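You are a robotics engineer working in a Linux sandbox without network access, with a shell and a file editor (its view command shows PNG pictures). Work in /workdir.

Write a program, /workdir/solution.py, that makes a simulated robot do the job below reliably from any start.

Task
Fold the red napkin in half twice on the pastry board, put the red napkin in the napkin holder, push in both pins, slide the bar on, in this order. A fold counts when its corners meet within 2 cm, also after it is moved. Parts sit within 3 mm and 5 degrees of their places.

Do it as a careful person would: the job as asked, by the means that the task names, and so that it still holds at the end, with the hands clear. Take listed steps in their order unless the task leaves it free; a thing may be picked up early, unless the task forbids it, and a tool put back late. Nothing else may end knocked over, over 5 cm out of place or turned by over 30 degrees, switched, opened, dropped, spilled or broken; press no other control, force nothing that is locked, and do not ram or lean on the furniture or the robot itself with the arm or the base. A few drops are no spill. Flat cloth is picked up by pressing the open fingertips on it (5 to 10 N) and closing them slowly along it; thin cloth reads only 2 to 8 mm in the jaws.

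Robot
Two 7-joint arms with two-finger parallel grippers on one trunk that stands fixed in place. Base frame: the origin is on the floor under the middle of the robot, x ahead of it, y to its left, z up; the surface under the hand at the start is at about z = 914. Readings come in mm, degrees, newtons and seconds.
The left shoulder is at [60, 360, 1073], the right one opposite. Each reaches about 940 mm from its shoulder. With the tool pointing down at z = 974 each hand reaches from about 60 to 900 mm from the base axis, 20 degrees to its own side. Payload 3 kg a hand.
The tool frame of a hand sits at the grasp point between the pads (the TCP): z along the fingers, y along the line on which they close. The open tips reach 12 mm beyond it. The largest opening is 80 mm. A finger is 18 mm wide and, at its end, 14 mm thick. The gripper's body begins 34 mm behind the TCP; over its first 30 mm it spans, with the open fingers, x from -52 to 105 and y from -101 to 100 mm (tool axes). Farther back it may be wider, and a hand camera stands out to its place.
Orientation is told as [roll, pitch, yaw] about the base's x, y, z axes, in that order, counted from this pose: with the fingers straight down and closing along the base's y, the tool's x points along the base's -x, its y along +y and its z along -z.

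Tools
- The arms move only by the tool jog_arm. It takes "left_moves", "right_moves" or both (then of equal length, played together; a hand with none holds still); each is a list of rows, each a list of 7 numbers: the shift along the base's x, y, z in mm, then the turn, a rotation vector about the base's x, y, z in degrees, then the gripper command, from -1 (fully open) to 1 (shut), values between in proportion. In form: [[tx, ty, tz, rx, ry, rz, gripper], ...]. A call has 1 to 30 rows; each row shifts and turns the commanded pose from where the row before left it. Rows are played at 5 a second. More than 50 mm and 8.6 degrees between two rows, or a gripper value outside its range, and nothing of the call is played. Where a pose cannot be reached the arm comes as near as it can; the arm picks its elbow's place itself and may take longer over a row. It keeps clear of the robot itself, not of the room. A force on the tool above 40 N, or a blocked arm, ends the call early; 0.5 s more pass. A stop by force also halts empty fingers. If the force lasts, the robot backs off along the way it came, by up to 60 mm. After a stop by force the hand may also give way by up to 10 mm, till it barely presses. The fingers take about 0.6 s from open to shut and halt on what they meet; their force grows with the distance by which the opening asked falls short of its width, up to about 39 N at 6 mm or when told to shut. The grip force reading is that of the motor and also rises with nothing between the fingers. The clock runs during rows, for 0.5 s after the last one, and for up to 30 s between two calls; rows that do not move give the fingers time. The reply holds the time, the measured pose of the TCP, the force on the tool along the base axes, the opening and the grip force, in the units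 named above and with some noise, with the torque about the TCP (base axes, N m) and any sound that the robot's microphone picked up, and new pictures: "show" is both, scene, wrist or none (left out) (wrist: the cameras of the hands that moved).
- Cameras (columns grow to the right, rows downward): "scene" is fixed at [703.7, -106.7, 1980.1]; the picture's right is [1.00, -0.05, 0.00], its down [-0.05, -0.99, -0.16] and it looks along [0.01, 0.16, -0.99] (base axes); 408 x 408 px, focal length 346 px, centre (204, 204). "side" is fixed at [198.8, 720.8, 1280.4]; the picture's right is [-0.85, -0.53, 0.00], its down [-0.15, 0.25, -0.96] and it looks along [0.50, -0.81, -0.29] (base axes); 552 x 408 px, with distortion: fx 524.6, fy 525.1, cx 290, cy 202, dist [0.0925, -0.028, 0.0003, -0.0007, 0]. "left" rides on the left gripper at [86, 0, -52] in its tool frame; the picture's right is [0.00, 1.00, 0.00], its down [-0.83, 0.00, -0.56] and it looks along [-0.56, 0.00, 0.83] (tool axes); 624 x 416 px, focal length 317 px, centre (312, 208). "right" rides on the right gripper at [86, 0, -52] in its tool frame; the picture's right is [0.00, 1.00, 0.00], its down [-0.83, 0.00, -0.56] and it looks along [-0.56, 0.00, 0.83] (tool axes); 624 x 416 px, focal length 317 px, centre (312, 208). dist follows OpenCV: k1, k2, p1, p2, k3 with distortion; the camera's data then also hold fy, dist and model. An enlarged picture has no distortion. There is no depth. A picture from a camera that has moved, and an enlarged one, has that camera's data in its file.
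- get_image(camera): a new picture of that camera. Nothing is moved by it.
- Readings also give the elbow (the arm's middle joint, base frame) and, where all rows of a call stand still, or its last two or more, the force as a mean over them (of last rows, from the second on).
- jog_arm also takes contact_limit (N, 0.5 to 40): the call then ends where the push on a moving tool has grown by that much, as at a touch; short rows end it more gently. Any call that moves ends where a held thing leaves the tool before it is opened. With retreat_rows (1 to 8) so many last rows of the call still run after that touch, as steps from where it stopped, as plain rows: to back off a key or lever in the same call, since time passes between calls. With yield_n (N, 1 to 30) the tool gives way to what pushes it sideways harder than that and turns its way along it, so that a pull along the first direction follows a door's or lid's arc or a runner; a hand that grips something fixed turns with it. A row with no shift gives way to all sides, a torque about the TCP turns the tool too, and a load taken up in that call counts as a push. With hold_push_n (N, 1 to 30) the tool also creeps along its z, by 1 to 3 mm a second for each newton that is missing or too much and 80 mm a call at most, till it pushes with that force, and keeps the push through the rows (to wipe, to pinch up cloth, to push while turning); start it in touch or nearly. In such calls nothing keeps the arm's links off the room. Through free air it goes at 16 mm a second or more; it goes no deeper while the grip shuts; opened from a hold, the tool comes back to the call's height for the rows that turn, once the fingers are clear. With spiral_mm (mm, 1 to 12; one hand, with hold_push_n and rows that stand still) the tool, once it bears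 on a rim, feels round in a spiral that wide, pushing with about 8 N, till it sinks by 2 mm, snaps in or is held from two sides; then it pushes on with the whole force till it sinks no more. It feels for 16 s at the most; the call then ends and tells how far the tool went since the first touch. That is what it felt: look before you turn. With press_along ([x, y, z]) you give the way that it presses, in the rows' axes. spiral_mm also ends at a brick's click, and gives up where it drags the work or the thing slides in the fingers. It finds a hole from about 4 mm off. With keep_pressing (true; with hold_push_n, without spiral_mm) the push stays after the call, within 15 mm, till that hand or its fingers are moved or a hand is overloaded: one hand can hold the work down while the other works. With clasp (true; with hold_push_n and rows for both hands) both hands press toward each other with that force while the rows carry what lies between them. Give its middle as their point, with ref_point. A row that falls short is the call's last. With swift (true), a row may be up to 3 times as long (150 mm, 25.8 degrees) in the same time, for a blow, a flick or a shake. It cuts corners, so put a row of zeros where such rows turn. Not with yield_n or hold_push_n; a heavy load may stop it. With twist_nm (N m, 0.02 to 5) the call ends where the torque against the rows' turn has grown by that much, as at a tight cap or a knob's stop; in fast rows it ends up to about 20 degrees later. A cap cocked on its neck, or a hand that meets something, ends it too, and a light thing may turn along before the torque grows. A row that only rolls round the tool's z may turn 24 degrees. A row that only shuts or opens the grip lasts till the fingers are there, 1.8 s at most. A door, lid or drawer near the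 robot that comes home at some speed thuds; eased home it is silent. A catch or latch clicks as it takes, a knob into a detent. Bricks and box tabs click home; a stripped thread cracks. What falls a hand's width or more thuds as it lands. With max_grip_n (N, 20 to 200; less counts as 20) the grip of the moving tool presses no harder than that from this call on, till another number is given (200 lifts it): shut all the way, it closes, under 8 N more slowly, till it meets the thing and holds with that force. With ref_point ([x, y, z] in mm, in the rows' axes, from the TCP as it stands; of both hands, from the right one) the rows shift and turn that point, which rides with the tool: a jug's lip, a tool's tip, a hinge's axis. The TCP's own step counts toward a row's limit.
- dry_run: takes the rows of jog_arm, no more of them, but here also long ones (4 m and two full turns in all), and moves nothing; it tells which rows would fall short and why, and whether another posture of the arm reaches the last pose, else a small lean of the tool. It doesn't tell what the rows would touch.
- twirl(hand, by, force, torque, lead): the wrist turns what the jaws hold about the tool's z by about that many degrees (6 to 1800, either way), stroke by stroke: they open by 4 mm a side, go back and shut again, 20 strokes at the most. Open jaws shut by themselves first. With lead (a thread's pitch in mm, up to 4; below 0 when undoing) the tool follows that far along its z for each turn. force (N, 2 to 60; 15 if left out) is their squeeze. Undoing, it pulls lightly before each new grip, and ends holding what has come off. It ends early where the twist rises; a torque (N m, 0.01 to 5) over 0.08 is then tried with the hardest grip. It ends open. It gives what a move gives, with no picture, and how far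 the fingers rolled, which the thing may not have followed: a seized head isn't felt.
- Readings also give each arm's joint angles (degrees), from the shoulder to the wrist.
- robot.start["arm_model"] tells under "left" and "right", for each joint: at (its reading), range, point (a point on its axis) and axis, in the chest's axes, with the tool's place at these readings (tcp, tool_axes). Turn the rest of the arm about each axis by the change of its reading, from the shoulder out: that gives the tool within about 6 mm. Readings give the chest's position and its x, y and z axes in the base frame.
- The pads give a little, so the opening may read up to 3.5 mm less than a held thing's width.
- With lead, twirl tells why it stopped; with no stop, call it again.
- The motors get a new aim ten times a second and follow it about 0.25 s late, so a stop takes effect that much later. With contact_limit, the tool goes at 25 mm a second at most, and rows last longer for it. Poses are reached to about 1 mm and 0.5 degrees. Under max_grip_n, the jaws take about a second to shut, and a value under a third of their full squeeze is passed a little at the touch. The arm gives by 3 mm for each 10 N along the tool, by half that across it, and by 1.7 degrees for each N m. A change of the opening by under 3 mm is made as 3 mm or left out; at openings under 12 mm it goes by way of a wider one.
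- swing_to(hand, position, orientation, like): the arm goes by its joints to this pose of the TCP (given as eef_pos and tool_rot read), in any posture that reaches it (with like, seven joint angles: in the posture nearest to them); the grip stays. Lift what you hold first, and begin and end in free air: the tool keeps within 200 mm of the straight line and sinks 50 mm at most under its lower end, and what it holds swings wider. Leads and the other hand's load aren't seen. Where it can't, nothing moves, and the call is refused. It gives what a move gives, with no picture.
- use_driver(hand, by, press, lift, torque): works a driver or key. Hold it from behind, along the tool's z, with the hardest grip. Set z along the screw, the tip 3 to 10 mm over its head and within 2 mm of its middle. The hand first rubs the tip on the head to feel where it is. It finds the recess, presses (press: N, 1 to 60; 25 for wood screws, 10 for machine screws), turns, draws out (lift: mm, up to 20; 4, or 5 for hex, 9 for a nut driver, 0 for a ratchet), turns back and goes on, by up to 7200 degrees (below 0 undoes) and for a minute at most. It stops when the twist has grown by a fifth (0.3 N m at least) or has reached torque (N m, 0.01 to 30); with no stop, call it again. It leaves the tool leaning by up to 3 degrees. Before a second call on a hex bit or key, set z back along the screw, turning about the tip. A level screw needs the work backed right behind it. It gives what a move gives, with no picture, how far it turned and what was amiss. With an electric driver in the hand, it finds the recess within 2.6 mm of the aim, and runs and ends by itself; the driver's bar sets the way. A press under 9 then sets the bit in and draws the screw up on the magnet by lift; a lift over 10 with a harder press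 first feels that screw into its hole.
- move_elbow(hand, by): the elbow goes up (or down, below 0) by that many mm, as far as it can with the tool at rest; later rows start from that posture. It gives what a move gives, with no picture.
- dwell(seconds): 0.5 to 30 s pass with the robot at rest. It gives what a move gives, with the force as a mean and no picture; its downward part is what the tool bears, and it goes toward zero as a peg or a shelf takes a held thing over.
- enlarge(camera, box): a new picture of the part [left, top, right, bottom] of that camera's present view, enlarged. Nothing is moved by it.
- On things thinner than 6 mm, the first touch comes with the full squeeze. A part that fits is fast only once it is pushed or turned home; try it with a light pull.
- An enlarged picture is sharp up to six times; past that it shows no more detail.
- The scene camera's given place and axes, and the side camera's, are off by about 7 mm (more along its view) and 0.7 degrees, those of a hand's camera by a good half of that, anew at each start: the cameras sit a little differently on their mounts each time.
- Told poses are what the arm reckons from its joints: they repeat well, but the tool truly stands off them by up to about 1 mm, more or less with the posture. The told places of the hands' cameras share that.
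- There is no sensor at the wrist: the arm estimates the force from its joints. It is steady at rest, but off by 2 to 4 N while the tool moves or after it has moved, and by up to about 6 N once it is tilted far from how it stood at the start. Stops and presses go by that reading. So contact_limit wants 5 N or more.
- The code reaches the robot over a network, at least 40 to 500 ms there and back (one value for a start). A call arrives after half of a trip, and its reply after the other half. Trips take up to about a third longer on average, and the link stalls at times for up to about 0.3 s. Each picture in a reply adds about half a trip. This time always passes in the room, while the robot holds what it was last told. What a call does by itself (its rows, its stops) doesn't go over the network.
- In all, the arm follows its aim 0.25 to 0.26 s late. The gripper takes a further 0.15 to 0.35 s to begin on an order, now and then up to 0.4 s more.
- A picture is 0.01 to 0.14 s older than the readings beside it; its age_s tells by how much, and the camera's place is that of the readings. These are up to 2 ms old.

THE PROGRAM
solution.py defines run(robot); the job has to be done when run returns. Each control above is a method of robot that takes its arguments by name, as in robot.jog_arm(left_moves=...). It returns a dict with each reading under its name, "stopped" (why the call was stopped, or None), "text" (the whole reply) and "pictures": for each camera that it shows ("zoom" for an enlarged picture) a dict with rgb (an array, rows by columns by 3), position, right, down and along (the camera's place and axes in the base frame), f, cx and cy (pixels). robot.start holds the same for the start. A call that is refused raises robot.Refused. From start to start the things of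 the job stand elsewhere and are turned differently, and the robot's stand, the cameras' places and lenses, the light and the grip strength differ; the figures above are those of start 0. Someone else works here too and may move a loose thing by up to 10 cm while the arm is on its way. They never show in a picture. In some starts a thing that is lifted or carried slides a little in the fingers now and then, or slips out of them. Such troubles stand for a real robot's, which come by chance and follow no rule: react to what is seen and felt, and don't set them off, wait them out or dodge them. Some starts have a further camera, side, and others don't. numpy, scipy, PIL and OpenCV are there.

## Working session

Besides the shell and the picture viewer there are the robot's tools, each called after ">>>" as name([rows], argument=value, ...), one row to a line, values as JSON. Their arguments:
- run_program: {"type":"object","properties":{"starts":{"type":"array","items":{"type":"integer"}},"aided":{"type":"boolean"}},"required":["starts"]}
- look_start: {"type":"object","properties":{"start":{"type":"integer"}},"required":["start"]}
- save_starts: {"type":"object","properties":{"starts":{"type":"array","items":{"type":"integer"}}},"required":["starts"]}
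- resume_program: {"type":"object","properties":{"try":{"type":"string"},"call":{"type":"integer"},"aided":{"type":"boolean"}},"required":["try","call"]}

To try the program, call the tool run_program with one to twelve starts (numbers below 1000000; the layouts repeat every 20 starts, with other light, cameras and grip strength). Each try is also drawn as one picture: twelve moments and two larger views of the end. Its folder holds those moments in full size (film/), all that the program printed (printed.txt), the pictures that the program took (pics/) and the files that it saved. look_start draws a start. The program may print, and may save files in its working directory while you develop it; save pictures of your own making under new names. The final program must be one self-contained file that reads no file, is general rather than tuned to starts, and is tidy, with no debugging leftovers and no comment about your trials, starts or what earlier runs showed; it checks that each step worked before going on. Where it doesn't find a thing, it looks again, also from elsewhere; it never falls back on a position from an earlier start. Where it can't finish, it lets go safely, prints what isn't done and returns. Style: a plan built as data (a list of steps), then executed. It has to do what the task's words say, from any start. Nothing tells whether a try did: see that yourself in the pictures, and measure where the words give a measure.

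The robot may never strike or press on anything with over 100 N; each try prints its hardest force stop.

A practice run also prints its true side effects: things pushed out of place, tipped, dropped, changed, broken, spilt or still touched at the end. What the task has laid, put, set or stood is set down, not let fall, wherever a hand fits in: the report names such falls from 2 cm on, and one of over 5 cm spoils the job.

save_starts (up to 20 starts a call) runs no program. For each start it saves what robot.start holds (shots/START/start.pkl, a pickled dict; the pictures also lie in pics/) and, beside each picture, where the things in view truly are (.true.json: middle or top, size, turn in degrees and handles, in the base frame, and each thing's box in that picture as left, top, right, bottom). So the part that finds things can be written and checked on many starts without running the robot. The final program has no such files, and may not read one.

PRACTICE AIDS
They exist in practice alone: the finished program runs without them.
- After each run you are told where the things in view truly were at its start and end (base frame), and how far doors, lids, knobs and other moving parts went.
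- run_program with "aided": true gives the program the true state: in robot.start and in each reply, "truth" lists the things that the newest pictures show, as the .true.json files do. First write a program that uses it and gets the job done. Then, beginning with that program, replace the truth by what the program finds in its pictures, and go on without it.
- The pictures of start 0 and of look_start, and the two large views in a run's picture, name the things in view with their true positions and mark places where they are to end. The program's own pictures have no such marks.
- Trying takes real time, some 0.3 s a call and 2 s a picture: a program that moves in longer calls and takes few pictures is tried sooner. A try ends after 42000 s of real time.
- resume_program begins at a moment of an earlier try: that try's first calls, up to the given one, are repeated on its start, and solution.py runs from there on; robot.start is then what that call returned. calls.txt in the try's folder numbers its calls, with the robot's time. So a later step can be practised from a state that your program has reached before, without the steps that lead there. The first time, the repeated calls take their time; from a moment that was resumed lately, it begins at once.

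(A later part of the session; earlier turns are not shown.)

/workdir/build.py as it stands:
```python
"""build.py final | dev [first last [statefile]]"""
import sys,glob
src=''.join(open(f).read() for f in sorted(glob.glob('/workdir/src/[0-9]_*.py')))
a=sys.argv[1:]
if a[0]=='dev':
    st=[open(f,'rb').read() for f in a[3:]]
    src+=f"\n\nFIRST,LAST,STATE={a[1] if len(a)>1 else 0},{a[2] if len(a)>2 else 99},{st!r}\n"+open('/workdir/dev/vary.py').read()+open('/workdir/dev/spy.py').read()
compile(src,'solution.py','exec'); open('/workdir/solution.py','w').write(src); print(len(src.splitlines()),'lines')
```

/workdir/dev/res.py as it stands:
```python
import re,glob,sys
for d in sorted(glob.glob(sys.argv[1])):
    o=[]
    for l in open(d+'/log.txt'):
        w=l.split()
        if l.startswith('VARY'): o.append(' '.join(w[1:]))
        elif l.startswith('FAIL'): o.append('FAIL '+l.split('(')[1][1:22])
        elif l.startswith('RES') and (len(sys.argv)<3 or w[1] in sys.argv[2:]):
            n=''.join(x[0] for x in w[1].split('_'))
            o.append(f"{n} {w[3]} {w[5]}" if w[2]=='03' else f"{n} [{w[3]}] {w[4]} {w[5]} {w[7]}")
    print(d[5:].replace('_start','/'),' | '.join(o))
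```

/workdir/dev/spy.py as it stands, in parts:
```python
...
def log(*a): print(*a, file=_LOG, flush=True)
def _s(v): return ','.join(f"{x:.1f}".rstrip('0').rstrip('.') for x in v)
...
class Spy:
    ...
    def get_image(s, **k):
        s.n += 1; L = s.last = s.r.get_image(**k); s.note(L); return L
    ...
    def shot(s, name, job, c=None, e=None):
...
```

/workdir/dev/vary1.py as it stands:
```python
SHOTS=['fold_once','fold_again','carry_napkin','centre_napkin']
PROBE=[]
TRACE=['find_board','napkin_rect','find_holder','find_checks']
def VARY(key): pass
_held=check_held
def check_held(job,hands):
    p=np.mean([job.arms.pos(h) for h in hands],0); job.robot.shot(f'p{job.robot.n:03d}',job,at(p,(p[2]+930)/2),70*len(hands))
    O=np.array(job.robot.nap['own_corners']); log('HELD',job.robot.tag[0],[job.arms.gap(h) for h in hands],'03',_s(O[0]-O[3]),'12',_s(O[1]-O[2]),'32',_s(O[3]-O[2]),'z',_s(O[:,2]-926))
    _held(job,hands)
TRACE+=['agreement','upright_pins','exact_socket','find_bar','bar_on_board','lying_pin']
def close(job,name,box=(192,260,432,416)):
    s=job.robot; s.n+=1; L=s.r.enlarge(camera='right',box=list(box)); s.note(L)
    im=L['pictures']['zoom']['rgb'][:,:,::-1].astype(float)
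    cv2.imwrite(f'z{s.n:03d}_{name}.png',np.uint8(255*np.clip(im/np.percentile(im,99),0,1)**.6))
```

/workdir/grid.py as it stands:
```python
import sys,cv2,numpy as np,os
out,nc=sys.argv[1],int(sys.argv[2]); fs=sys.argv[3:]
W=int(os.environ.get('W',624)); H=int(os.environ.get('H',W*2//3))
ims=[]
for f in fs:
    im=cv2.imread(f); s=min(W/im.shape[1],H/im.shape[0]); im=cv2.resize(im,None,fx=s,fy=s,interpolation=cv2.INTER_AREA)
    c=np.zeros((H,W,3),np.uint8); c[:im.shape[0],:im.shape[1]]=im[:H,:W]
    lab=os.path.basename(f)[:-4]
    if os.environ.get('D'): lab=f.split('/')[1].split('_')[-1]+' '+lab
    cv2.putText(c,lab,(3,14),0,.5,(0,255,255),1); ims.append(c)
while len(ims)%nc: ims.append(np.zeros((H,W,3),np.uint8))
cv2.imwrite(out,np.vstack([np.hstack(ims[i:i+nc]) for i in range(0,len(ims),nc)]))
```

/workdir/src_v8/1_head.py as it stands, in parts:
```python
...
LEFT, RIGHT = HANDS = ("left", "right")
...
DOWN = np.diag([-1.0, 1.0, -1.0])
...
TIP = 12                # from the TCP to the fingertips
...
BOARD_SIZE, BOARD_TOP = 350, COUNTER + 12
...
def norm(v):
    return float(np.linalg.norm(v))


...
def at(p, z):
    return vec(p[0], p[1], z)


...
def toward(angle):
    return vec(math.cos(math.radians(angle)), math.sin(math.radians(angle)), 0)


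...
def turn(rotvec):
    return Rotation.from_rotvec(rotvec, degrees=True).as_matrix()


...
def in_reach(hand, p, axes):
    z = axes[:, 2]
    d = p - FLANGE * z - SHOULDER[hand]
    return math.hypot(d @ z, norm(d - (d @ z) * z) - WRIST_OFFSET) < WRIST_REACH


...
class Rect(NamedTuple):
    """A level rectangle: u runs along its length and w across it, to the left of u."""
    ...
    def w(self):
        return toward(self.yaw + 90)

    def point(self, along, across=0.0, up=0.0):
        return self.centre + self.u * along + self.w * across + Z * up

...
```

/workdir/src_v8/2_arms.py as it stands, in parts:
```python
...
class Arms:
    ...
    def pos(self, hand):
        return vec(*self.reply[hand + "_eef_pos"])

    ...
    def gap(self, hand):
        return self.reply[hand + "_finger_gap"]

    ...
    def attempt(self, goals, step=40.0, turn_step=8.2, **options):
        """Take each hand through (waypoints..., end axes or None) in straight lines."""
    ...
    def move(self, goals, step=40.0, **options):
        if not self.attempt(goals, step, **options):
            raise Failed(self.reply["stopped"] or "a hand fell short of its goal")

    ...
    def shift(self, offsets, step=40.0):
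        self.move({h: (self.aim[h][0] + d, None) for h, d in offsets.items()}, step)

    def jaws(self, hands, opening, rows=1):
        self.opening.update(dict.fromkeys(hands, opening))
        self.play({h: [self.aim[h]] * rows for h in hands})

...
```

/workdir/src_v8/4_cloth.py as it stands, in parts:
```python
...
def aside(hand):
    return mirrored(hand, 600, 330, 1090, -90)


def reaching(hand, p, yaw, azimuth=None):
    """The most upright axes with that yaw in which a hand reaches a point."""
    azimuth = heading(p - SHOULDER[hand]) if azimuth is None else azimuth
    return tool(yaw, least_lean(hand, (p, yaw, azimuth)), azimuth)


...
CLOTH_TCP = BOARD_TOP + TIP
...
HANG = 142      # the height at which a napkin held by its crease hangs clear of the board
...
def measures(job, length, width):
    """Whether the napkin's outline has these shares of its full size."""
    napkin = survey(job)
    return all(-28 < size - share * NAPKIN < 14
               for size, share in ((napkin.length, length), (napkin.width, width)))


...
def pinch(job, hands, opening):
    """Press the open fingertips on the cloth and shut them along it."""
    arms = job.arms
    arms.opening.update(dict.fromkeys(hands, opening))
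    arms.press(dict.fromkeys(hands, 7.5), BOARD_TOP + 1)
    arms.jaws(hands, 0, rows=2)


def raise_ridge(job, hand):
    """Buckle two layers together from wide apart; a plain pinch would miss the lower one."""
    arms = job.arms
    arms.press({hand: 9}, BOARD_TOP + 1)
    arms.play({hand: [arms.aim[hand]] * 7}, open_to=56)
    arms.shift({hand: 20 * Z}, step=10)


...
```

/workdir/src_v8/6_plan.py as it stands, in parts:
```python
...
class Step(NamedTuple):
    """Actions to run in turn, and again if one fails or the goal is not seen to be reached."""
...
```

>>> run_program(starts=[6,26,46,66,106,7,27,67,107,105,54,42], aided=true)

```text
start 6: the program ran to its end; ended at 105 s after 82 calls; force stops 0; side effects: none; picture: runs/059_start6/film.png
truly, at the start (base frame, mm): red napkin middle [724.0, -9.0, 926.0], its own corners [[575.0, 132.0, 915.0], [579.0, -149.0, 915.0], [873.0, -154.0, 927.0], [870.0, 140.0, 927.0]], 97% lying open; pastry board top [807.0, -38.0, 926.0], turned -90.0 degrees; napkin holder top [690.0, -350.0, 922.0], turned 0.0 degrees; weight bar middle [669.0, 257.0, 923.0], turned 4.0 degrees; brass pin middle [705.0, 327.0, 946.0], turned -57.0 degrees; brass pin middle [747.0, 354.0, 946.0], turned -57.0 degrees; bottle stopper middle [661.0, 203.0, 924.0], turned -174.0 degrees; pin block middle [726.0, 341.0, 924.0], turned 33.0 degrees; napkin holder middle [690.0, -350.0, 927.0], turned 0.0 degrees; pastry board middle [807.0, -38.0, 920.0], turned -90.0 degrees
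truly, at the end (base frame, mm): red napkin middle [690.0, -353.0, 925.0], its own corners [[758.0, -278.0, 925.0], [754.0, -280.0, 924.0], [769.0, -289.0, 923.0], [757.0, -277.0, 925.0]], 27% lying open; pastry board top [807.0, -38.0, 926.0], turned -90.0 degrees; napkin holder top [690.0, -350.0, 922.0], turned 0.0 degrees; weight bar middle [669.0, 257.0, 923.0], turned 4.0 degrees; brass pin middle [705.0, 327.0, 946.0], turned -57.0 degrees; brass pin middle [747.0, 354.0, 946.0], turned -57.0 degrees; napkin holder middle [690.0, -350.0, 927.0], turned 0.0 degrees; pin block middle [726.0, 341.0, 924.0], turned 33.0 degrees; bottle stopper middle [661.0, 203.0, 924.0], turned -174.0 degrees; cutlery drawer middle [736.0, -305.0, 786.0], slid to 0.0 (shut 0.0, open 380.0); wrap drawer middle [740.0, 477.0, 789.0], slid to 0.0 (shut 0.0, open 380.0); towel drawer middle [737.0, 122.0, 787.0], slid to 0.0 (shut 0.0, open 380.0); pastry board middle [807.0, -38.0, 920.0], turned -90.0 degrees; tea towel middle [960.0, 451.0, 917.0], its own corners [[793.0, 565.0, 915.0], [795.0, 561.0, 917.0], [802.0, 562.0, 918.0], [807.0, 562.0, 920.0]], 27% lying open
truly, parts that move: cutlery drawer slides from 0 (shut) to 380 (open) mm: 0 at the start, 0 to 0 on the way, 0 at the end; towel drawer slides from 0 (shut) to 380 (open) mm: 0 at the start, 0 to 0 on the way, 0 at the end; wrap drawer slides from 0 (shut) to 380 (open) mm: 0 at the start, 0 to 0 on the way, 0 at the end
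Done.

start 26: the program ran to its end; ended at 100 s after 79 calls; force stops 0; side effects: none; picture: runs/059_start26/film.png
truly, at the start (base frame, mm): red napkin middle [724.0, -9.0, 926.0], its own corners [[575.0, 132.0, 915.0], [579.0, -149.0, 915.0], [873.0, -154.0, 927.0], [870.0, 140.0, 927.0]], 97% lying open; pastry board top [807.0, -38.0, 926.0], turned -90.0 degrees; napkin holder top [690.0, -350.0, 922.0], turned 0.0 degrees; weight bar middle [669.0, 257.0, 923.0], turned 4.0 degrees; brass pin middle [705.0, 327.0, 946.0], turned -57.0 degrees; brass pin middle [747.0, 354.0, 946.0], turned -57.0 degrees; bottle stopper middle [661.0, 203.0, 924.0], turned -174.0 degrees; napkin holder middle [690.0, -350.0, 927.0], turned 0.0 degrees; pin block middle [726.0, 341.0, 924.0], turned 33.0 degrees; pastry board middle [807.0, -38.0, 920.0], turned -90.0 degrees; cutlery drawer middle [736.0, -305.0, 786.0], slid to 0.0 (shut 0.0, open 380.0)
truly, at the end (base frame, mm): red napkin middle [694.0, -354.0, 925.0], its own corners [[768.0, -284.0, 925.0], [763.0, -288.0, 924.0], [770.0, -292.0, 923.0], [767.0, -282.0, 926.0]], 26% lying open; pastry board top [807.0, -38.0, 926.0], turned -90.0 degrees; napkin holder top [690.0, -350.0, 922.0], turned 0.0 degrees; weight bar middle [669.0, 257.0, 923.0], turned 4.0 degrees; brass pin middle [705.0, 327.0, 946.0], turned -57.0 degrees; brass pin middle [747.0, 354.0, 946.0], turned -57.0 degrees; napkin holder middle [690.0, -350.0, 927.0], turned 0.0 degrees; pin block middle [726.0, 341.0, 924.0], turned 33.0 degrees; bottle stopper middle [661.0, 203.0, 924.0], turned -174.0 degrees; cutlery drawer middle [736.0, -305.0, 786.0], slid to 0.0 (shut 0.0, open 380.0); wrap drawer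 middle [740.0, 477.0, 789.0], slid to 0.0 (shut 0.0, open 380.0); towel drawer middle [737.0, 122.0, 787.0], slid to 0.0 (shut 0.0, open 380.0); pastry board middle [807.0, -38.0, 920.0], turned -90.0 degrees; tea towel middle [960.0, 451.0, 917.0], its own corners [[793.0, 565.0, 915.0], [795.0, 561.0, 917.0], [802.0, 562.0, 918.0], [807.0, 562.0, 920.0]], 27% lying open
truly, parts that move: cutlery drawer slides from 0 (shut) to 380 (open) mm: 0 at the start, 0 to 0 on the way, 0 at the end; towel drawer slides from 0 (shut) to 380 (open) mm: 0 at the start, 0 to 0 on the way, 0 at the end; wrap drawer slides from 0 (shut) to 380 (open) mm: 0 at the start, 0 to 0 on the way, 0 at the end
Done.

start 46: the program ran to its end; ended at 107 s after 80 calls; force stops 0; side effects: none; picture: runs/059_start46/film.png
truly, at the start (base frame, mm): red napkin middle [724.0, -9.0, 926.0], its own corners [[575.0, 132.0, 915.0], [579.0, -149.0, 915.0], [873.0, -154.0, 927.0], [870.0, 140.0, 927.0]], 97% lying open; pastry board top [807.0, -38.0, 926.0], turned -90.0 degrees; napkin holder top [690.0, -350.0, 922.0], turned 0.0 degrees; weight bar middle [669.0, 257.0, 923.0], turned 4.0 degrees; brass pin middle [705.0, 327.0, 946.0], turned -57.0 degrees; brass pin middle [747.0, 354.0, 946.0], turned -57.0 degrees; bottle stopper middle [661.0, 203.0, 924.0], turned -174.0 degrees; napkin holder middle [690.0, -350.0, 927.0], turned 0.0 degrees; pin block middle [726.0, 341.0, 924.0], turned 33.0 degrees; pastry board middle [807.0, -38.0, 920.0], turned -90.0 degrees; cutlery drawer middle [736.0, -305.0, 786.0], slid to 0.0 (shut 0.0, open 380.0); towel drawer middle [737.0, 122.0, 787.0], slid to 0.0 (shut 0.0, open 380.0)
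truly, at the end (base frame, mm): red napkin middle [687.0, -353.0, 925.0], its own corners [[771.0, -279.0, 925.0], [767.0, -281.0, 924.0], [748.0, -288.0, 923.0], [742.0, -280.0, 927.0]], 28% lying open; pastry board top [807.0, -38.0, 926.0], turned -90.0 degrees; napkin holder top [690.0, -350.0, 922.0], turned 0.0 degrees; weight bar middle [669.0, 257.0, 923.0], turned 4.0 degrees; brass pin middle [705.0, 327.0, 946.0], turned -57.0 degrees; brass pin middle [747.0, 354.0, 946.0], turned -57.0 degrees; napkin holder middle [690.0, -350.0, 927.0], turned 0.0 degrees; pin block middle [726.0, 341.0, 924.0], turned 33.0 degrees; bottle stopper middle [661.0, 203.0, 924.0], turned -174.0 degrees; cutlery drawer middle [736.0, -305.0, 786.0], slid to 0.0 (shut 0.0, open 380.0); wrap drawer middle [740.0, 477.0, 789.0], slid to 0.0 (shut 0.0, open 380.0); towel drawer middle [737.0, 122.0, 787.0], slid to 0.0 (shut 0.0, open 380.0); pastry board middle [807.0, -38.0, 920.0], turned -90.0 degrees; tea towel middle [960.0, 451.0, 917.0], its own corners [[793.0, 565.0, 915.0], [795.0, 561.0, 917.0], [802.0, 562.0, 918.0], [807.0, 562.0, 920.0]], 27% lying open
truly, parts that move: cutlery drawer slides from 0 (shut) to 380 (open) mm: 0 at the start, 0 to 0 on the way, 0 at the end; towel drawer slides from 0 (shut) to 380 (open) mm: 0 at the start, 0 to 0 on the way, 0 at the end; wrap drawer slides from 0 (shut) to 380 (open) mm: 0 at the start, 0 to 0 on the way, 0 at the end
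Done.

start 66: the program ran to its end; ended at 128 s after 80 calls; force stops 0; side effects: none; picture: runs/059_start66/film.png
truly, at the start (base frame, mm): red napkin middle [724.0, -9.0, 926.0], its own corners [[575.0, 132.0, 915.0], [580.0, -149.0, 915.0], [873.0, -154.0, 927.0], [870.0, 140.0, 927.0]], 97% lying open; pastry board top [807.0, -38.0, 926.0], turned -90.0 degrees; napkin holder top [690.0, -350.0, 922.0], turned 0.0 degrees; weight bar middle [669.0, 257.0, 923.0], turned 4.0 degrees; brass pin middle [705.0, 327.0, 946.0], turned -57.0 degrees; brass pin middle [747.0, 355.0, 946.0], turned -57.0 degrees; napkin holder middle [690.0, -350.0, 927.0], turned 0.0 degrees; bottle stopper middle [661.0, 204.0, 924.0], turned -174.0 degrees; pin block middle [726.0, 341.0, 924.0], turned 33.0 degrees
truly, at the end (base frame, mm): red napkin middle [692.0, -353.0, 925.0], its own corners [[762.0, -280.0, 925.0], [755.0, -281.0, 924.0], [766.0, -286.0, 923.0], [761.0, -279.0, 926.0]], 26% lying open; pastry board top [807.0, -37.0, 926.0], turned -90.0 degrees; napkin holder top [690.0, -350.0, 922.0], turned 0.0 degrees; weight bar middle [669.0, 257.0, 923.0], turned 4.0 degrees; brass pin middle [705.0, 327.0, 946.0], turned -57.0 degrees; brass pin middle [747.0, 355.0, 946.0], turned -57.0 degrees; napkin holder middle [690.0, -350.0, 927.0], turned 0.0 degrees; pin block middle [726.0, 341.0, 924.0], turned 33.0 degrees; bottle stopper middle [661.0, 204.0, 924.0], turned -174.0 degrees; cutlery drawer middle [736.0, -305.0, 786.0], slid to 0.0 (shut 0.0, open 380.0); wrap drawer middle [740.0, 477.0, 789.0], slid to 0.0 (shut 0.0, open 380.0); towel drawer middle [737.0, 122.0, 787.0], slid to 0.0 (shut 0.0, open 380.0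); pastry board middle [807.0, -37.0, 920.0], turned -90.0 degrees; tea towel middle [960.0, 452.0, 917.0], its own corners [[793.0, 566.0, 915.0], [795.0, 561.0, 917.0], [802.0, 562.0, 918.0], [806.0, 562.0, 920.0]], 27% lying open
truly, parts that move: cutlery drawer slides from 0 (shut) to 380 (open) mm: 0 at the start, 0 to 0 on the way, 0 at the end; towel drawer slides from 0 (shut) to 380 (open) mm: 0 at the start, 0 to 0 on the way, 0 at the end; wrap drawer slides from 0 (shut) to 380 (open) mm: 0 at the start, 0 to 0 on the way, 0 at the end
Done.

start 106: the program ran to its end; ended at 91 s after 58 calls; force stops 0; side effects: none; picture: runs/059_start106/film.png
truly, at the start (base frame, mm): red napkin middle [724.0, -9.0, 926.0], its own corners [[575.0, 132.0, 915.0], [579.0, -149.0, 915.0], [873.0, -154.0, 927.0], [870.0, 140.0, 927.0]], 97% lying open; pastry board top [807.0, -38.0, 926.0], turned -90.0 degrees; napkin holder top [690.0, -350.0, 922.0], turned 0.0 degrees; weight bar middle [669.0, 257.0, 923.0], turned 4.0 degrees; brass pin middle [705.0, 327.0, 946.0], turned -57.0 degrees; brass pin middle [747.0, 354.0, 946.0], turned -57.0 degrees; napkin holder middle [690.0, -350.0, 927.0], turned 0.0 degrees; bottle stopper middle [661.0, 203.0, 924.0], turned -174.0 degrees; pin block middle [726.0, 341.0, 924.0], turned 33.0 degrees; pastry board middle [807.0, -38.0, 920.0], turned -90.0 degrees; cutlery drawer middle [736.0, -305.0, 786.0], slid to 0.0 (shut 0.0, open 380.0)
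truly, at the end (base frame, mm): red napkin middle [710.0, -25.0, 928.0], its own corners [[762.0, 119.0, 927.0], [774.0, -153.0, 927.0], [774.0, -167.0, 927.0], [765.0, 117.0, 929.0]], 48% lying open; pastry board top [807.0, -38.0, 926.0], turned -90.0 degrees; napkin holder top [690.0, -350.0, 922.0], turned 0.0 degrees; weight bar middle [669.0, 257.0, 923.0], turned 4.0 degrees; brass pin middle [705.0, 327.0, 946.0], turned -57.0 degrees; brass pin middle [747.0, 354.0, 946.0], turned -57.0 degrees; pastry board middle [807.0, -38.0, 920.0], turned -90.0 degrees; pin block middle [726.0, 341.0, 924.0], turned 33.0 degrees; bottle stopper middle [661.0, 203.0, 924.0], turned -174.0 degrees; towel drawer middle [737.0, 122.0, 787.0], slid to 0.0 (shut 0.0, open 380.0); napkin holder middle [690.0, -350.0, 927.0], turned 0.0 degrees; wrap drawer middle [740.0, 477.0, 789.0], slid to 0.0 (shut 0.0, open 380.0); cutlery drawer middle [736.0, -305.0, 786.0], slid to 0.0 (shut 0.0, open 380.0); tea towel middle [960.0, 451.0, 917.0], its own corners [[793.0, 565.0, 915.0], [795.0, 561.0, 917.0], [802.0, 562.0, 918.0], [807.0, 562.0, 920.0]], 27% lying open
truly, parts that move: cutlery drawer slides from 0 (shut) to 380 (open) mm: 0 at the start, 0 to 0 on the way, 0 at the end; towel drawer slides from 0 (shut) to 380 (open) mm: 0 at the start, 0 to 0 on the way, 0 at the end; wrap drawer slides from 0 (shut) to 380 (open) mm: 0 at the start, 0 to 0 on the way, 0 at the end
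g: stopped in row 4 (right hand): the held thing left the tool; the commanded pose is now the measured one
Not done: g; put the napkin in the holder

start 7: the program ran to its end; ended at 51 s after 40 calls; force stops 0; side effects: none; picture: runs/059_start7/film.png
truly, at the start (base frame, mm): red napkin middle [752.0, -31.0, 927.0], its own corners [[602.0, 110.0, 920.0], [606.0, -171.0, 927.0], [902.0, -176.0, 927.0], [898.0, 118.0, 927.0]], 98% lying open; pastry board top [784.0, -22.0, 926.0], turned -93.0 degrees; napkin holder top [690.0, -350.0, 922.0], turned 0.0 degrees; weight bar middle [572.0, 313.0, 923.0], turned 88.0 degrees; brass pin middle [673.0, 274.0, 946.0], turned -74.0 degrees; brass pin middle [721.0, 288.0, 946.0], turned -74.0 degrees; pin block middle [697.0, 281.0, 924.0], turned 16.0 degrees; bottle stopper middle [661.0, 203.0, 924.0], turned -174.0 degrees; napkin holder middle [690.0, -350.0, 927.0], turned 0.0 degrees; pastry board middle [784.0, -22.0, 920.0], turned -93.0 degrees
truly, at the end (base frame, mm): red napkin middle [696.0, -10.0, 927.0], its own corners [[757.0, 137.0, 927.0], [737.0, -159.0, 927.0], [772.0, -164.0, 927.0], [790.0, 133.0, 927.0]], 56% lying open; pastry board top [784.0, -22.0, 926.0], turned -93.0 degrees; napkin holder top [690.0, -350.0, 922.0], turned 0.0 degrees; weight bar middle [572.0, 313.0, 923.0], turned 88.0 degrees; brass pin middle [673.0, 274.0, 946.0], turned -74.0 degrees; brass pin middle [721.0, 288.0, 946.0], turned -74.0 degrees; bottle stopper middle [661.0, 203.0, 924.0], turned -174.0 degrees; pastry board middle [784.0, -22.0, 920.0], turned -93.0 degrees; pin block middle [697.0, 281.0, 924.0], turned 16.0 degrees; napkin holder middle [690.0, -350.0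, 927.0], turned 0.0 degrees; towel drawer middle [737.0, 122.0, 787.0], slid to 0.0 (shut 0.0, open 380.0); cutlery drawer middle [736.0, -305.0, 786.0], slid to 0.0 (shut 0.0, open 380.0)
truly, parts that move: cutlery drawer slides from 0 (shut) to 380 (open) mm: 0 at the start, 0 to 0 on the way, 0 at the end; towel drawer slides from 0 (shut) to 380 (open) mm: 0 at the start, 0 to 0 on the way, 0 at the end; wrap drawer slides from 0 (shut) to 380 (open) mm: 0 at the start, 0 to 0 on the way, 0 at the end
g: the napkin does not lie folded in half
Not done: g; put the napkin in the holder

start 27: the program ran to its end; ended at 120 s after 78 calls; force stops 0; side effects: none; picture: runs/059_start27/film.png
truly, at the start (base frame, mm): red napkin middle [752.0, -31.0, 927.0], its own corners [[602.0, 110.0, 920.0], [606.0, -171.0, 927.0], [902.0, -176.0, 927.0], [898.0, 118.0, 927.0]], 98% lying open; pastry board top [784.0, -22.0, 926.0], turned -93.0 degrees; napkin holder top [690.0, -350.0, 922.0], turned 0.0 degrees; weight bar middle [572.0, 313.0, 923.0], turned 88.0 degrees; brass pin middle [673.0, 274.0, 946.0], turned -74.0 degrees; brass pin middle [721.0, 288.0, 946.0], turned -74.0 degrees; bottle stopper middle [661.0, 203.0, 924.0], turned -174.0 degrees; pin block middle [697.0, 281.0, 924.0], turned 16.0 degrees; napkin holder middle [690.0, -350.0, 927.0], turned 0.0 degrees
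truly, at the end (base frame, mm): red napkin middle [692.0, -350.0, 925.0], its own corners [[761.0, -277.0, 925.0], [756.0, -279.0, 924.0], [766.0, -282.0, 923.0], [762.0, -275.0, 926.0]], 26% lying open; pastry board top [784.0, -22.0, 926.0], turned -93.0 degrees; napkin holder top [690.0, -350.0, 922.0], turned 0.0 degrees; weight bar middle [572.0, 313.0, 923.0], turned 88.0 degrees; brass pin middle [673.0, 274.0, 946.0], turned -74.0 degrees; brass pin middle [721.0, 288.0, 946.0], turned -74.0 degrees; napkin holder middle [690.0, -350.0, 927.0], turned 0.0 degrees; pin block middle [697.0, 281.0, 924.0], turned 16.0 degrees; bottle stopper middle [661.0, 203.0, 924.0], turned -174.0 degrees; cutlery drawer middle [736.0, -305.0, 786.0], slid to 0.0 (shut 0.0, open 380.0); wrap drawer middle [740.0, 477.0, 789.0], slid to 0.0 (shut 0.0, open 380.0); towel drawer middle [737.0, 122.0, 787.0], slid to 0.0 (shut 0.0, open 380.0); pastry board middle [784.0, -22.0, 920.0], turned -93.0 degrees; tea towel middle [960.0, 451.0, 917.0], its own corners [[793.0, 565.0, 915.0], [795.0, 561.0, 917.0], [802.0, 562.0, 918.0], [807.0, 562.0, 920.0]], 27% lying open
truly, parts that move: cutlery drawer slides from 0 (shut) to 380 (open) mm: 0 at the start, 0 to 0 on the way, 0 at the end; towel drawer slides from 0 (shut) to 380 (open) mm: 0 at the start, 0 to 0 on the way, 0 at the end; wrap drawer slides from 0 (shut) to 380 (open) mm: 0 at the start, 0 to 0 on the way, 0 at the end
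Done.

start 67: the program ran to its end; ended at 111 s after 79 calls; force stops 0; side effects: none; picture: runs/059_start67/film.png
truly, at the start (base frame, mm): red napkin middle [752.0, -31.0, 927.0], its own corners [[602.0, 110.0, 920.0], [606.0, -171.0, 927.0], [902.0, -176.0, 927.0], [898.0, 118.0, 927.0]], 98% lying open; pastry board top [784.0, -22.0, 926.0], turned -93.0 degrees; napkin holder top [690.0, -350.0, 922.0], turned 0.0 degrees; weight bar middle [572.0, 313.0, 923.0], turned 88.0 degrees; brass pin middle [673.0, 274.0, 946.0], turned -74.0 degrees; brass pin middle [721.0, 288.0, 946.0], turned -74.0 degrees; napkin holder middle [690.0, -350.0, 927.0], turned 0.0 degrees; bottle stopper middle [661.0, 203.0, 924.0], turned -174.0 degrees; pin block middle [697.0, 281.0, 924.0], turned 16.0 degrees; pastry board middle [784.0, -22.0, 920.0], turned -93.0 degrees; cutlery drawer middle [736.0, -305.0, 786.0], slid to 0.0 (shut 0.0, open 380.0)
truly, at the end (base frame, mm): red napkin middle [689.0, -352.0, 926.0], its own corners [[732.0, -260.0, 923.0], [774.0, -299.0, 924.0], [781.0, -291.0, 923.0], [648.0, -348.0, 930.0]], 29% lying open; pastry board top [784.0, -22.0, 926.0], turned -93.0 degrees; napkin holder top [690.0, -350.0, 922.0], turned 0.0 degrees; weight bar middle [572.0, 313.0, 923.0], turned 88.0 degrees; brass pin middle [673.0, 274.0, 946.0], turned -74.0 degrees; brass pin middle [721.0, 288.0, 946.0], turned -74.0 degrees; napkin holder middle [690.0, -350.0, 927.0], turned 0.0 degrees; pin block middle [697.0, 281.0, 924.0], turned 16.0 degrees; bottle stopper middle [661.0, 203.0, 924.0], turned -174.0 degrees; cutlery drawer middle [736.0, -305.0, 786.0], slid to 0.0 (shut 0.0, open 380.0); wrap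 drawer middle [740.0, 477.0, 789.0], slid to 0.0 (shut 0.0, open 380.0); towel drawer middle [737.0, 122.0, 787.0], slid to 0.0 (shut 0.0, open 380.0); pastry board middle [784.0, -22.0, 920.0], turned -93.0 degrees; tea towel middle [960.0, 451.0, 917.0], its own corners [[793.0, 565.0, 915.0], [795.0, 561.0, 917.0], [802.0, 562.0, 918.0], [807.0, 562.0, 920.0]], 27% lying open
truly, parts that move: cutlery drawer slides from 0 (shut) to 380 (open) mm: 0 at the start, 0 to 0 on the way, 0 at the end; towel drawer slides from 0 (shut) to 380 (open) mm: 0 at the start, 0 to 0 on the way, 0 at the end; wrap drawer slides from 0 (shut) to 380 (open) mm: 0 at the start, 0 to 0 on the way, 0 at the end
Done.

start 107: the program ran to its end; ended at 59 s after 41 calls; force stops 0; side effects: none; picture: runs/059_start107/film.png
truly, at the start (base frame, mm): red napkin middle [752.0, -31.0, 927.0], its own corners [[602.0, 110.0, 920.0], [606.0, -171.0, 927.0], [902.0, -176.0, 927.0], [898.0, 118.0, 927.0]], 98% lying open; pastry board top [784.0, -22.0, 926.0], turned -93.0 degrees; napkin holder top [690.0, -350.0, 922.0], turned 0.0 degrees; weight bar middle [572.0, 313.0, 923.0], turned 88.0 degrees; brass pin middle [673.0, 274.0, 946.0], turned -74.0 degrees; brass pin middle [721.0, 288.0, 946.0], turned -74.0 degrees; bottle stopper middle [661.0, 203.0, 924.0], turned -174.0 degrees; pin block middle [697.0, 281.0, 924.0], turned 16.0 degrees; napkin holder middle [690.0, -350.0, 927.0], turned 0.0 degrees; pastry board middle [784.0, -22.0, 920.0], turned -93.0 degrees; cutlery drawer middle [736.0, -305.0, 786.0], slid to 0.0 (shut 0.0, open 380.0)
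truly, at the end (base frame, mm): red napkin middle [696.0, -9.0, 927.0], its own corners [[758.0, 137.0, 927.0], [738.0, -158.0, 927.0], [773.0, -164.0, 927.0], [791.0, 133.0, 927.0]], 56% lying open; pastry board top [784.0, -22.0, 926.0], turned -93.0 degrees; napkin holder top [690.0, -350.0, 922.0], turned 0.0 degrees; weight bar middle [572.0, 313.0, 923.0], turned 88.0 degrees; brass pin middle [673.0, 274.0, 946.0], turned -74.0 degrees; brass pin middle [721.0, 288.0, 946.0], turned -74.0 degrees; bottle stopper middle [661.0, 203.0, 924.0], turned -174.0 degrees; pastry board middle [784.0, -22.0, 920.0], turned -93.0 degrees; pin block middle [697.0, 281.0, 924.0], turned 16.0 degrees; napkin holder middle [690.0, -350.0, 927.0], turned 0.0 degrees; towel drawer middle [737.0, 122.0, 787.0], slid to 0.0 (shut 0.0, open 380.0); cutlery drawer middle [736.0, -305.0, 786.0], slid to 0.0 (shut 0.0, open 380.0)
truly, parts that move: cutlery drawer slides from 0 (shut) to 380 (open) mm: 0 at the start, 0 to 0 on the way, 0 at the end; towel drawer slides from 0 (shut) to 380 (open) mm: 0 at the start, 0 to 0 on the way, 0 at the end; wrap drawer slides from 0 (shut) to 380 (open) mm: 0 at the start, 0 to 0 on the way, 0 at the end
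g: the napkin does not lie folded in half
Not done: g; put the napkin in the holder

start 105: the program ran to its end; ended at 122 s after 75 calls; force stops 0; side effects: none; picture: runs/059_start105/film.png
truly, at the start (base frame, mm): red napkin middle [722.0, 29.0, 928.0], its own corners [[573.0, 172.0, 927.0], [573.0, -108.0, 927.0], [869.0, -119.0, 927.0], [871.0, 175.0, 927.0]], 96% lying open; pastry board top [730.0, 24.0, 926.0], turned -93.0 degrees; napkin holder top [690.0, -300.0, 922.0], turned 0.0 degrees; weight bar middle [722.0, 313.0, 923.0], turned 5.0 degrees; brass pin middle [602.0, 401.0, 946.0], turned -60.0 degrees; brass pin middle [646.0, 426.0, 946.0], turned -60.0 degrees; bottle stopper middle [661.0, 253.0, 924.0], turned -174.0 degrees; pin block middle [624.0, 414.0, 924.0], turned 30.0 degrees; pastry board middle [730.0, 24.0, 920.0], turned -93.0 degrees; napkin holder middle [690.0, -300.0, 927.0], turned 0.0 degrees
truly, at the end (base frame, mm): red napkin middle [630.0, -34.0, 931.0], its own corners [[692.0, 59.0, 927.0], [665.0, 18.0, 926.0], [702.0, 18.0, 927.0], [702.0, 41.0, 927.0]], 28% lying open; pastry board top [730.0, 24.0, 926.0], turned -93.0 degrees; napkin holder top [690.0, -300.0, 922.0], turned 0.0 degrees; weight bar middle [722.0, 313.0, 923.0], turned 5.0 degrees; brass pin middle [602.0, 401.0, 946.0], turned -60.0 degrees; brass pin middle [646.0, 426.0, 946.0], turned -60.0 degrees; pin block middle [624.0, 414.0, 924.0], turned 30.0 degrees; bottle stopper middle [661.0, 253.0, 924.0], turned -174.0 degrees; pastry board middle [730.0, 24.0, 920.0], turned -93.0 degrees; napkin holder middle [690.0, -300.0, 927.0], turned 0.0 degrees; cutlery drawer middle [736.0, -255.0, 786.0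], slid to 0.0 (shut 0.0, open 380.0); towel drawer middle [737.0, 172.0, 787.0], slid to 0.0 (shut 0.0, open 380.0); wrap drawer middle [740.0, 527.0, 789.0], slid to 0.0 (shut 0.0, open 380.0); tea towel middle [960.0, 501.0, 917.0], its own corners [[793.0, 615.0, 915.0], [795.0, 611.0, 917.0], [802.0, 612.0, 918.0], [807.0, 612.0, 920.0]], 27% lying open
truly, parts that move: cutlery drawer slides from 0 (shut) to 380 (open) mm: 0 at the start, 0 to 0 on the way, 0 at the end; towel drawer slides from 0 (shut) to 380 (open) mm: 0 at the start, 0 to 0 on the way, 0 at the end; wrap drawer slides from 0 (shut) to 380 (open) mm: 0 at the start, 0 to 0 on the way, 0 at the end
put the napkin in the holder: the right hand holds nothing
Not done: put the napkin in the holder

start 54: the program ran to its end; ended at 89 s after 73 calls; force stops 0; side effects: none; picture: runs/059_start54/film.png
truly, at the start (base frame, mm): red napkin middle [747.0, -16.0, 926.0], its own corners [[592.0, 119.0, 915.0], [615.0, -165.0, 915.0], [903.0, -152.0, 927.0], [886.0, 140.0, 927.0]], 96% lying open; pastry board top [817.0, -31.0, 926.0], turned -89.0 degrees; napkin holder top [690.0, -350.0, 922.0], turned 0.0 degrees; weight bar middle [666.0, 273.0, 923.0], turned 1.0 degrees; brass pin middle [682.0, 367.0, 946.0], turned -108.0 degrees; brass pin middle [730.0, 351.0, 946.0], turned -108.0 degrees; napkin holder middle [690.0, -350.0, 927.0], turned 0.0 degrees; pin block middle [706.0, 359.0, 924.0], turned -18.0 degrees; bottle stopper middle [661.0, 203.0, 924.0], turned -174.0 degrees; pastry board middle [817.0, -31.0, 920.0], turned -89.0 degrees; cutlery drawer middle [736.0, -305.0, 786.0], slid to 0.0 (shut 0.0, open 380.0)
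truly, at the end (base frame, mm): red napkin middle [711.0, -117.0, 930.0], its own corners [[740.0, -6.0, 927.0], [735.0, -34.0, 927.0], [745.0, -35.0, 927.0], [763.0, -22.0, 927.0]], 29% lying open; pastry board top [817.0, -32.0, 926.0], turned -89.0 degrees; napkin holder top [692.0, -345.0, 922.0], turned 2.0 degrees; weight bar middle [666.0, 273.0, 923.0], turned 1.0 degrees; brass pin middle [682.0, 367.0, 946.0], turned -108.0 degrees; brass pin middle [730.0, 351.0, 946.0], turned -108.0 degrees; napkin holder middle [692.0, -345.0, 927.0], turned 2.0 degrees; pin block middle [706.0, 359.0, 924.0], turned -18.0 degrees; bottle stopper middle [661.0, 203.0, 924.0], turned -174.0 degrees; pastry board middle [817.0, -32.0, 920.0], turned -89.0 degrees; cutlery drawer middle [736.0, -305.0, 786.0], slid to 0.0 (shut 0.0, open 380.0); wrap drawer middle [740.0, 477.0, 789.0], slid to 0.0 (shut 0.0, open 380.0); towel drawer middle [737.0, 122.0, 787.0], slid to 0.0 (shut 0.0, open 380.0); tea towel middle [960.0, 451.0, 917.0], its own corners [[793.0, 565.0, 915.0], [795.0, 561.0, 917.0], [802.0, 562.0, 918.0], [807.0, 562.0, 920.0]], 27% lying open
truly, parts that move: cutlery drawer slides from 0 (shut) to 380 (open) mm: 0 at the start, 0 to 0 on the way, 0 at the end; towel drawer slides from 0 (shut) to 380 (open) mm: 0 at the start, 0 to 0 on the way, 0 at the end; wrap drawer slides from 0 (shut) to 380 (open) mm: 0 at the start, 0 to 0 on the way, 0 at the end
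put the napkin in the holder: the right hand holds nothing
Not done: put the napkin in the holder

start 42: the program ran to its end; ended at 45 s after 28 calls; force stops 0; side effects: none; picture: runs/059_start42/film.png
truly, at the start (base frame, mm): red napkin middle [750.0, 35.0, 927.0], its own corners [[593.0, 166.0, 915.0], [612.0, -114.0, 927.0], [908.0, -101.0, 927.0], [887.0, 192.0, 926.0]], 97% lying open; pastry board top [792.0, 6.0, 926.0], turned -91.0 degrees; napkin holder top [690.0, -300.0, 922.0], turned 0.0 degrees; weight bar middle [701.0, 310.0, 923.0], turned 5.0 degrees; brass pin middle [705.0, 397.0, 946.0], turned -71.0 degrees; brass pin middle [752.0, 413.0, 946.0], turned -71.0 degrees; napkin holder middle [690.0, -300.0, 927.0], turned 0.0 degrees; pastry board middle [792.0, 6.0, 920.0], turned -91.0 degrees; bottle stopper middle [661.0, 253.0, 924.0], turned -174.0 degrees; cutlery drawer middle [736.0, -255.0, 786.0], slid to 0.0 (shut 0.0, open 380.0)
truly, at the end (base frame, mm): red napkin middle [749.0, 39.0, 929.0], its own corners [[627.0, 186.0, 927.0], [626.0, -111.0, 927.0], [890.0, -102.0, 927.0], [866.0, 195.0, 926.0]], 86% lying open; pastry board top [792.0, 6.0, 926.0], turned -91.0 degrees; napkin holder top [690.0, -300.0, 922.0], turned 0.0 degrees; weight bar middle [701.0, 310.0, 923.0], turned 5.0 degrees; brass pin middle [705.0, 397.0, 946.0], turned -71.0 degrees; brass pin middle [752.0, 413.0, 946.0], turned -71.0 degrees; pastry board middle [792.0, 6.0, 920.0], turned -91.0 degrees; bottle stopper middle [661.0, 253.0, 924.0], turned -174.0 degrees; towel drawer middle [737.0, 172.0, 787.0], slid to 0.0 (shut 0.0, open 380.0); napkin holder middle [690.0, -300.0, 927.0], turned 0.0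 degrees; pin block middle [728.0, 405.0, 924.0], turned 19.0 degrees; cutlery drawer middle [736.0, -255.0, 786.0], slid to 0.0 (shut 0.0, open 380.0); tea towel middle [960.0, 501.0, 917.0], its own corners [[793.0, 615.0, 915.0], [795.0, 611.0, 917.0], [802.0, 612.0, 918.0], [807.0, 612.0, 920.0]], 27% lying open
truly, parts that move: cutlery drawer slides from 0 (shut) to 380 (open) mm: 0 at the start, 0 to 0 on the way, 0 at the end; towel drawer slides from 0 (shut) to 380 (open) mm: 0 at the start, 0 to 0 on the way, 0 at the end; wrap drawer slides from 0 (shut) to 380 (open) mm: 0 at the start, 0 to 0 on the way, 0 at the end
f: stopped in row 3 (right hand): the held thing left the tool; the commanded pose is now the measured one
Not done: f; g; put the napkin in the holder
```

```bash
cd /workdir; python3 dev/res.py 'runs/059*' | cut -c1-200
```

```text
059/105 46 0 24 | fo -2,1,-1 -3,3,0 | fa [52] -5,41,0 -37,0,0 5,23,0 | FAIL the right hand holds  | cn [48] -10,40,0 -37,0,-1 0,22,0
059/106 52 6 36 | fo -3,2,-2 -4,4,-2 | FAIL stopped in row 4  | fa -3,2,-2 0,14,0
059/107 52 -5 24 | fo -33,4,0 -35,6,0 | FAIL the napkin does not l | fa -33,4,0 -35,6,0
059/26 46 6 24 | fo -4,2,0 -4,2,0 | fa [10] -3,7,2 -8,4,1 -3,9,3 | cn [11] -2,8,2 -7,4,1 -3,10,3
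059/27 46 -5 10 | fo -9,4,0 -3,5,0 | fa [13] -6,7,2 -12,5,1 -6,10,3 | cn [10] -5,5,2 -10,3,1 -4,7,3
059/42 52 -2 36 | FAIL stopped in row 3  | fo -235,-7,1 -264,-8,0
059/46 52 6 10 | fo -2,1,-2 -7,3,-2 | fa [29] 20,13,3 16,11,2 -9,10,3 | cn [29] 23,9,2 19,7,1 -6,8,4
059/54 46 2 24 | fo -3,0,-1 -5,2,0 | fa [30] -5,29,0 -10,1,0 18,13,0 | FAIL the right hand holds  | cn [30] -5,29,0 -10,1,0 18,13,0
059/6 52 0 24 | fo -2,0,-1 -3,2,0 | fa [19] -12,11,2 -16,8,1 -14,13,2 | cn [18] -11,11,2 -15,9,1 -12,12,2
059/66 46 6 10 | fo -3,1,0 -4,2,0 | fa [14] -6,7,2 -13,5,1 -8,9,3 | cn [12] -4,6,2 -11,5,1 -5,7,3
059/67 46 -5 36 | fo -24,12,3 1,14,0 | fa 116,-4,-23 -12,-2,1 | cn 84,88,-7 -7,-8,1
059/7 52 -5 10 | fo -33,4,0 -35,5,0 | FAIL the napkin does not l | fa -33,4,0 -35,5,0
```

```bash
cd /workdir && D=1 W=390 python3 grid.py v/g.png 4 $(ls runs/054_start105/z*.png | head -8) $(ls runs/055_start105/z*.png | head -4); sed -n '/ACT fold_again/,$p' runs/054_start105/log.txt | grep -E "^  #|T red" | cut -c1-130 | head -24
```

```text
  #1 t=57.8/4 | l 699.3,129.9,1129.5 r0,0,-90 F0.9,-0.3,-0.2 g79.8 | r 700.5,-130,1130.4 r-0,0,90 F1.6,-1.4,-0.2 g80.0  
  #4 t=62.5/11 | l 599.6,330.6,1090.7 r0,0,-90 F1.9,-0.6,0.9 g79.8 | r 687.3,32.6,973.7 r0,0,-3 F2.5,-1.7,0.8 g80.0  
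  #6 t=64.3/5 | r 687.8,32.4,944.1 r0,0,-3 F-0.2,-1.9,1 g80.0  
  #7 t=65.8/12 | r 687.8,33.5,939.5 r0,-0,-3 F-1.1,-2.5,7.4 g80.0  
  #8 t=66.9/16 | r 687.9,33.5,939.5 r0,-0,-3 F-1.7,-2.4,9 g80.0  
      T red napkin 757,180,927 741,-115,927 744,-119,927 759,179,927 top 934.0 open 0.51
  #10 t=70.2/43 | r 688.1,33.2,939.6 r0,-0,-3 F2,-0.1,8.8 g65.7  
      T red napkin 757,173,927 743,-109,927 745,-112,927 759,171,927 top 943.0 open 0.49
  #12 t=72.7/31 | r 688.1,33.6,939.5 r0,-0,-3 F-0.1,-1.7,8.7 g51.7  
      T red napkin 757,166,927 743,-102,927 745,-105,927 759,165,927 top 950.0 open 0.47
  #14 t=75.8/45 | r 688.2,33.5,939.6 r0,-0,-3 F-0.1,-3.3,7.5 g37.2  
      T red napkin 756,159,927 743,-95,927 745,-98,927 759,157,927 top 958.0 open 0.44
  #16 t=77.6/22 | r 687.4,32.9,942.4 r0,-0,-3 F1,-0.5,0.3 g36.8  
      T red napkin 757,158,927 743,-95,927 746,-98,927 759,157,927 top 958.0 open 0.45
  #18 t=79.8/17 | r 687.4,32.8,943.5 r0,-0,-3 F0.9,-1,3.4 g2.5  
      T red napkin 757,158,927 746,-88,927 750,-86,927 759,148,928 top 964.0 open 0.42
  #20 t=81.6/23 | r 687.4,33.6,962.6 r0,-0,-3 F0.7,0,0.2 g2.5  
      T red napkin 757,155,927 746,-84,927 750,-83,927 759,144,928 top 980.0 open 0.41
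  #22 t=83.6/24 | r 687.9,32.7,992.6 r0,-0,-3 F-1,-1.7,-0.1 g2.5  
      T red napkin 760,135,927 749,-68,927 753,-66,927 762,124,928 top 1009.0 open 0.35
  #24 t=86.1/32 | r 687.2,32.9,1052.4 r0,-0,-3 F0.1,-0.9,-1 g2.5  
      T red napkin 758,69,927 753,1,927 756,2,928 759,57,929 top 1068.0 open 0.15
```

View /workdir/v/g.png

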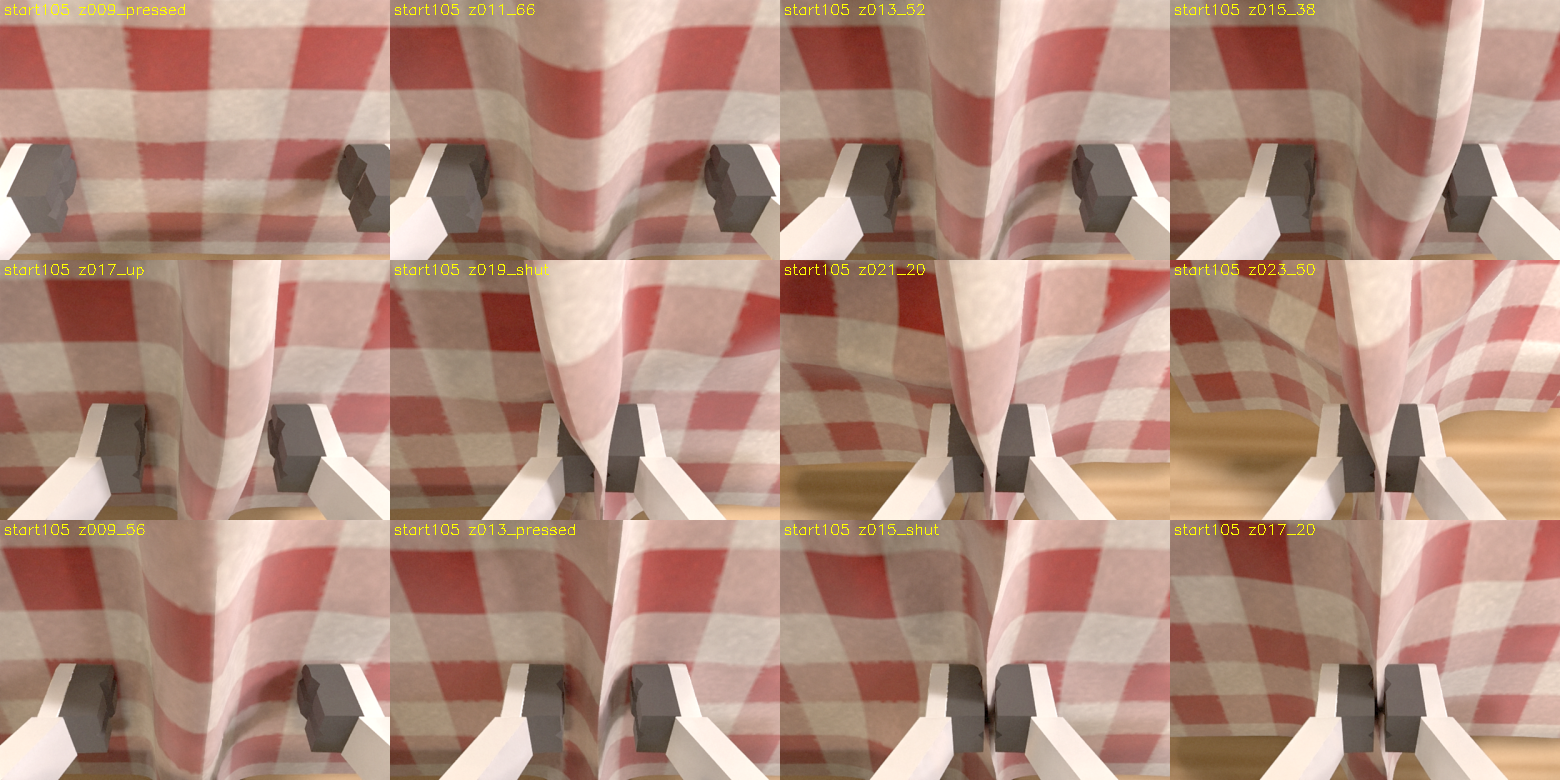

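```bash
cd /workdir && cp dev/vary1.py dev/vary.py && cat >> dev/vary.py <<'E'
check_held=_held
def probe(job,name,pic=False):
    p=job.arms.pos(RIGHT)
    if pic: job.robot.shot(f'p{job.robot.n:03d}_{name}',job,at(p,(p[2]+930)/2),100)
    else: job.robot.get_image(camera='side')
    O=np.array(job.robot.nap['own_corners']); D=np.linalg.norm(O[:,None]-O,axis=2).max()
    log('PR',name,job.arms.gap(RIGHT),'apex %.0f [%.0f]'%(job.robot.nap['top_z']-p[2]+12,D),' '.join(_s(np.round(c)) for c in O-at(p,926)))
def begin(job):
    measures(job, 0.5, 1)
    arms, board, napkin = job.arms, job.board, job.napkin
    end = at(board.point(-70, -135), CLOTH_TCP)
    ways = [Rect(end + 205 * toward(yaw), yaw) for yaw in board.yaw + np.arange(90, 115)]
    way = next((w for w in ways if in_reach(RIGHT, w.point(0, 0, HANG), DOWN)), ways[-1])
    axes = reaching(RIGHT, napkin.point(GX, 0, 150), napkin.yaw, napkin.yaw)
    arms.move({RIGHT: (napkin.point(GX, 0, 45), axes), LEFT: aside(LEFT)})
    raise_ridge(job, RIGHT)
    pinch(job, [RIGHT], 20)
    return way, reaching(RIGHT, way.point(0, 0, HANG), way.yaw - 90)
def lay(job,way,axes,name,lean=0,pitch=0,H=150,leg=[(3,140),(60,126),(105,120)],full=False):
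    arms=job.arms
    A=lambda l,p: turn(-l*way.w)@turn(-p*way.u)@axes
    arms.move({RIGHT:(way.point(0,0,H),A(lean,pitch))},step=12); probe(job,name+'_hang',True)
    arms.move({RIGHT:(*[way.point(-b,0,u) for b,u in leg],A(lean,pitch))},step=12); probe(job,name+'_mid')
    if full:
        arms.move({RIGHT:(way.point(-150,0,70),way.point(-205,0,8),A(12,0))},step=12); probe(job,name+'_down')
def regrip(job,lift=30,op=10):
    arms=job.arms; z=BOARD_TOP+TIP+2
    arms.move({RIGHT:(at(arms.aim[RIGHT][0],z+lift),None)},step=10); probe(job,'lifted',True)
    arms.jaws([RIGHT],op); probe(job,'open',True)
    arms.attempt({RIGHT:(at(arms.aim[RIGHT][0],z+9),None)},step=10); probe(job,'low',True)
    arms.jaws([RIGHT],0); probe(job,'shut')
GX=5
def test(job):
    way,axes=begin(job); arms=job.arms
    arms.shift({RIGHT: 125 * Z}, step=12)
    for n,l,p in [('a',0,0),('b',15,0),('c',0,10),('d',0,-10)]:
        try: lay(job,way,axes,n,l,p)
        except Failed as e: log('PR',n,e)
TEST=[Step('p',[test],tries=1)]
E
cp dev/vary.py dev/vary60.py; python3 build.py dev 2 3 runs/052_start105/state_35.pkl; grep -n "" runs/052_start105/calls.txt | sed -n 33,46p | cut -c1-100; head -3 runs/056_start105/calls.txt | cut -c1-150
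```

```text
1489 lines
33:33 55.1 s jog_arm
34:34 55.5 s get_image
35:35 56.0 s get_image
36:36 59.9 s jog_arm
37:37 60.3 s get_image
38:38 61.7 s jog_arm
39:39 63.2 s jog_arm
40:40 64.2 s jog_arm
41:41 65.3 s jog_arm
42:42 71.1 s jog_arm
43:43 72.4 s jog_arm
44:44 74.0 s jog_arm
45:45 76.9 s jog_arm
46:46 77.2 s enlarge
1 1.7 s jog_arm
2 2.0 s get_image
3 2.6 s get_image
```

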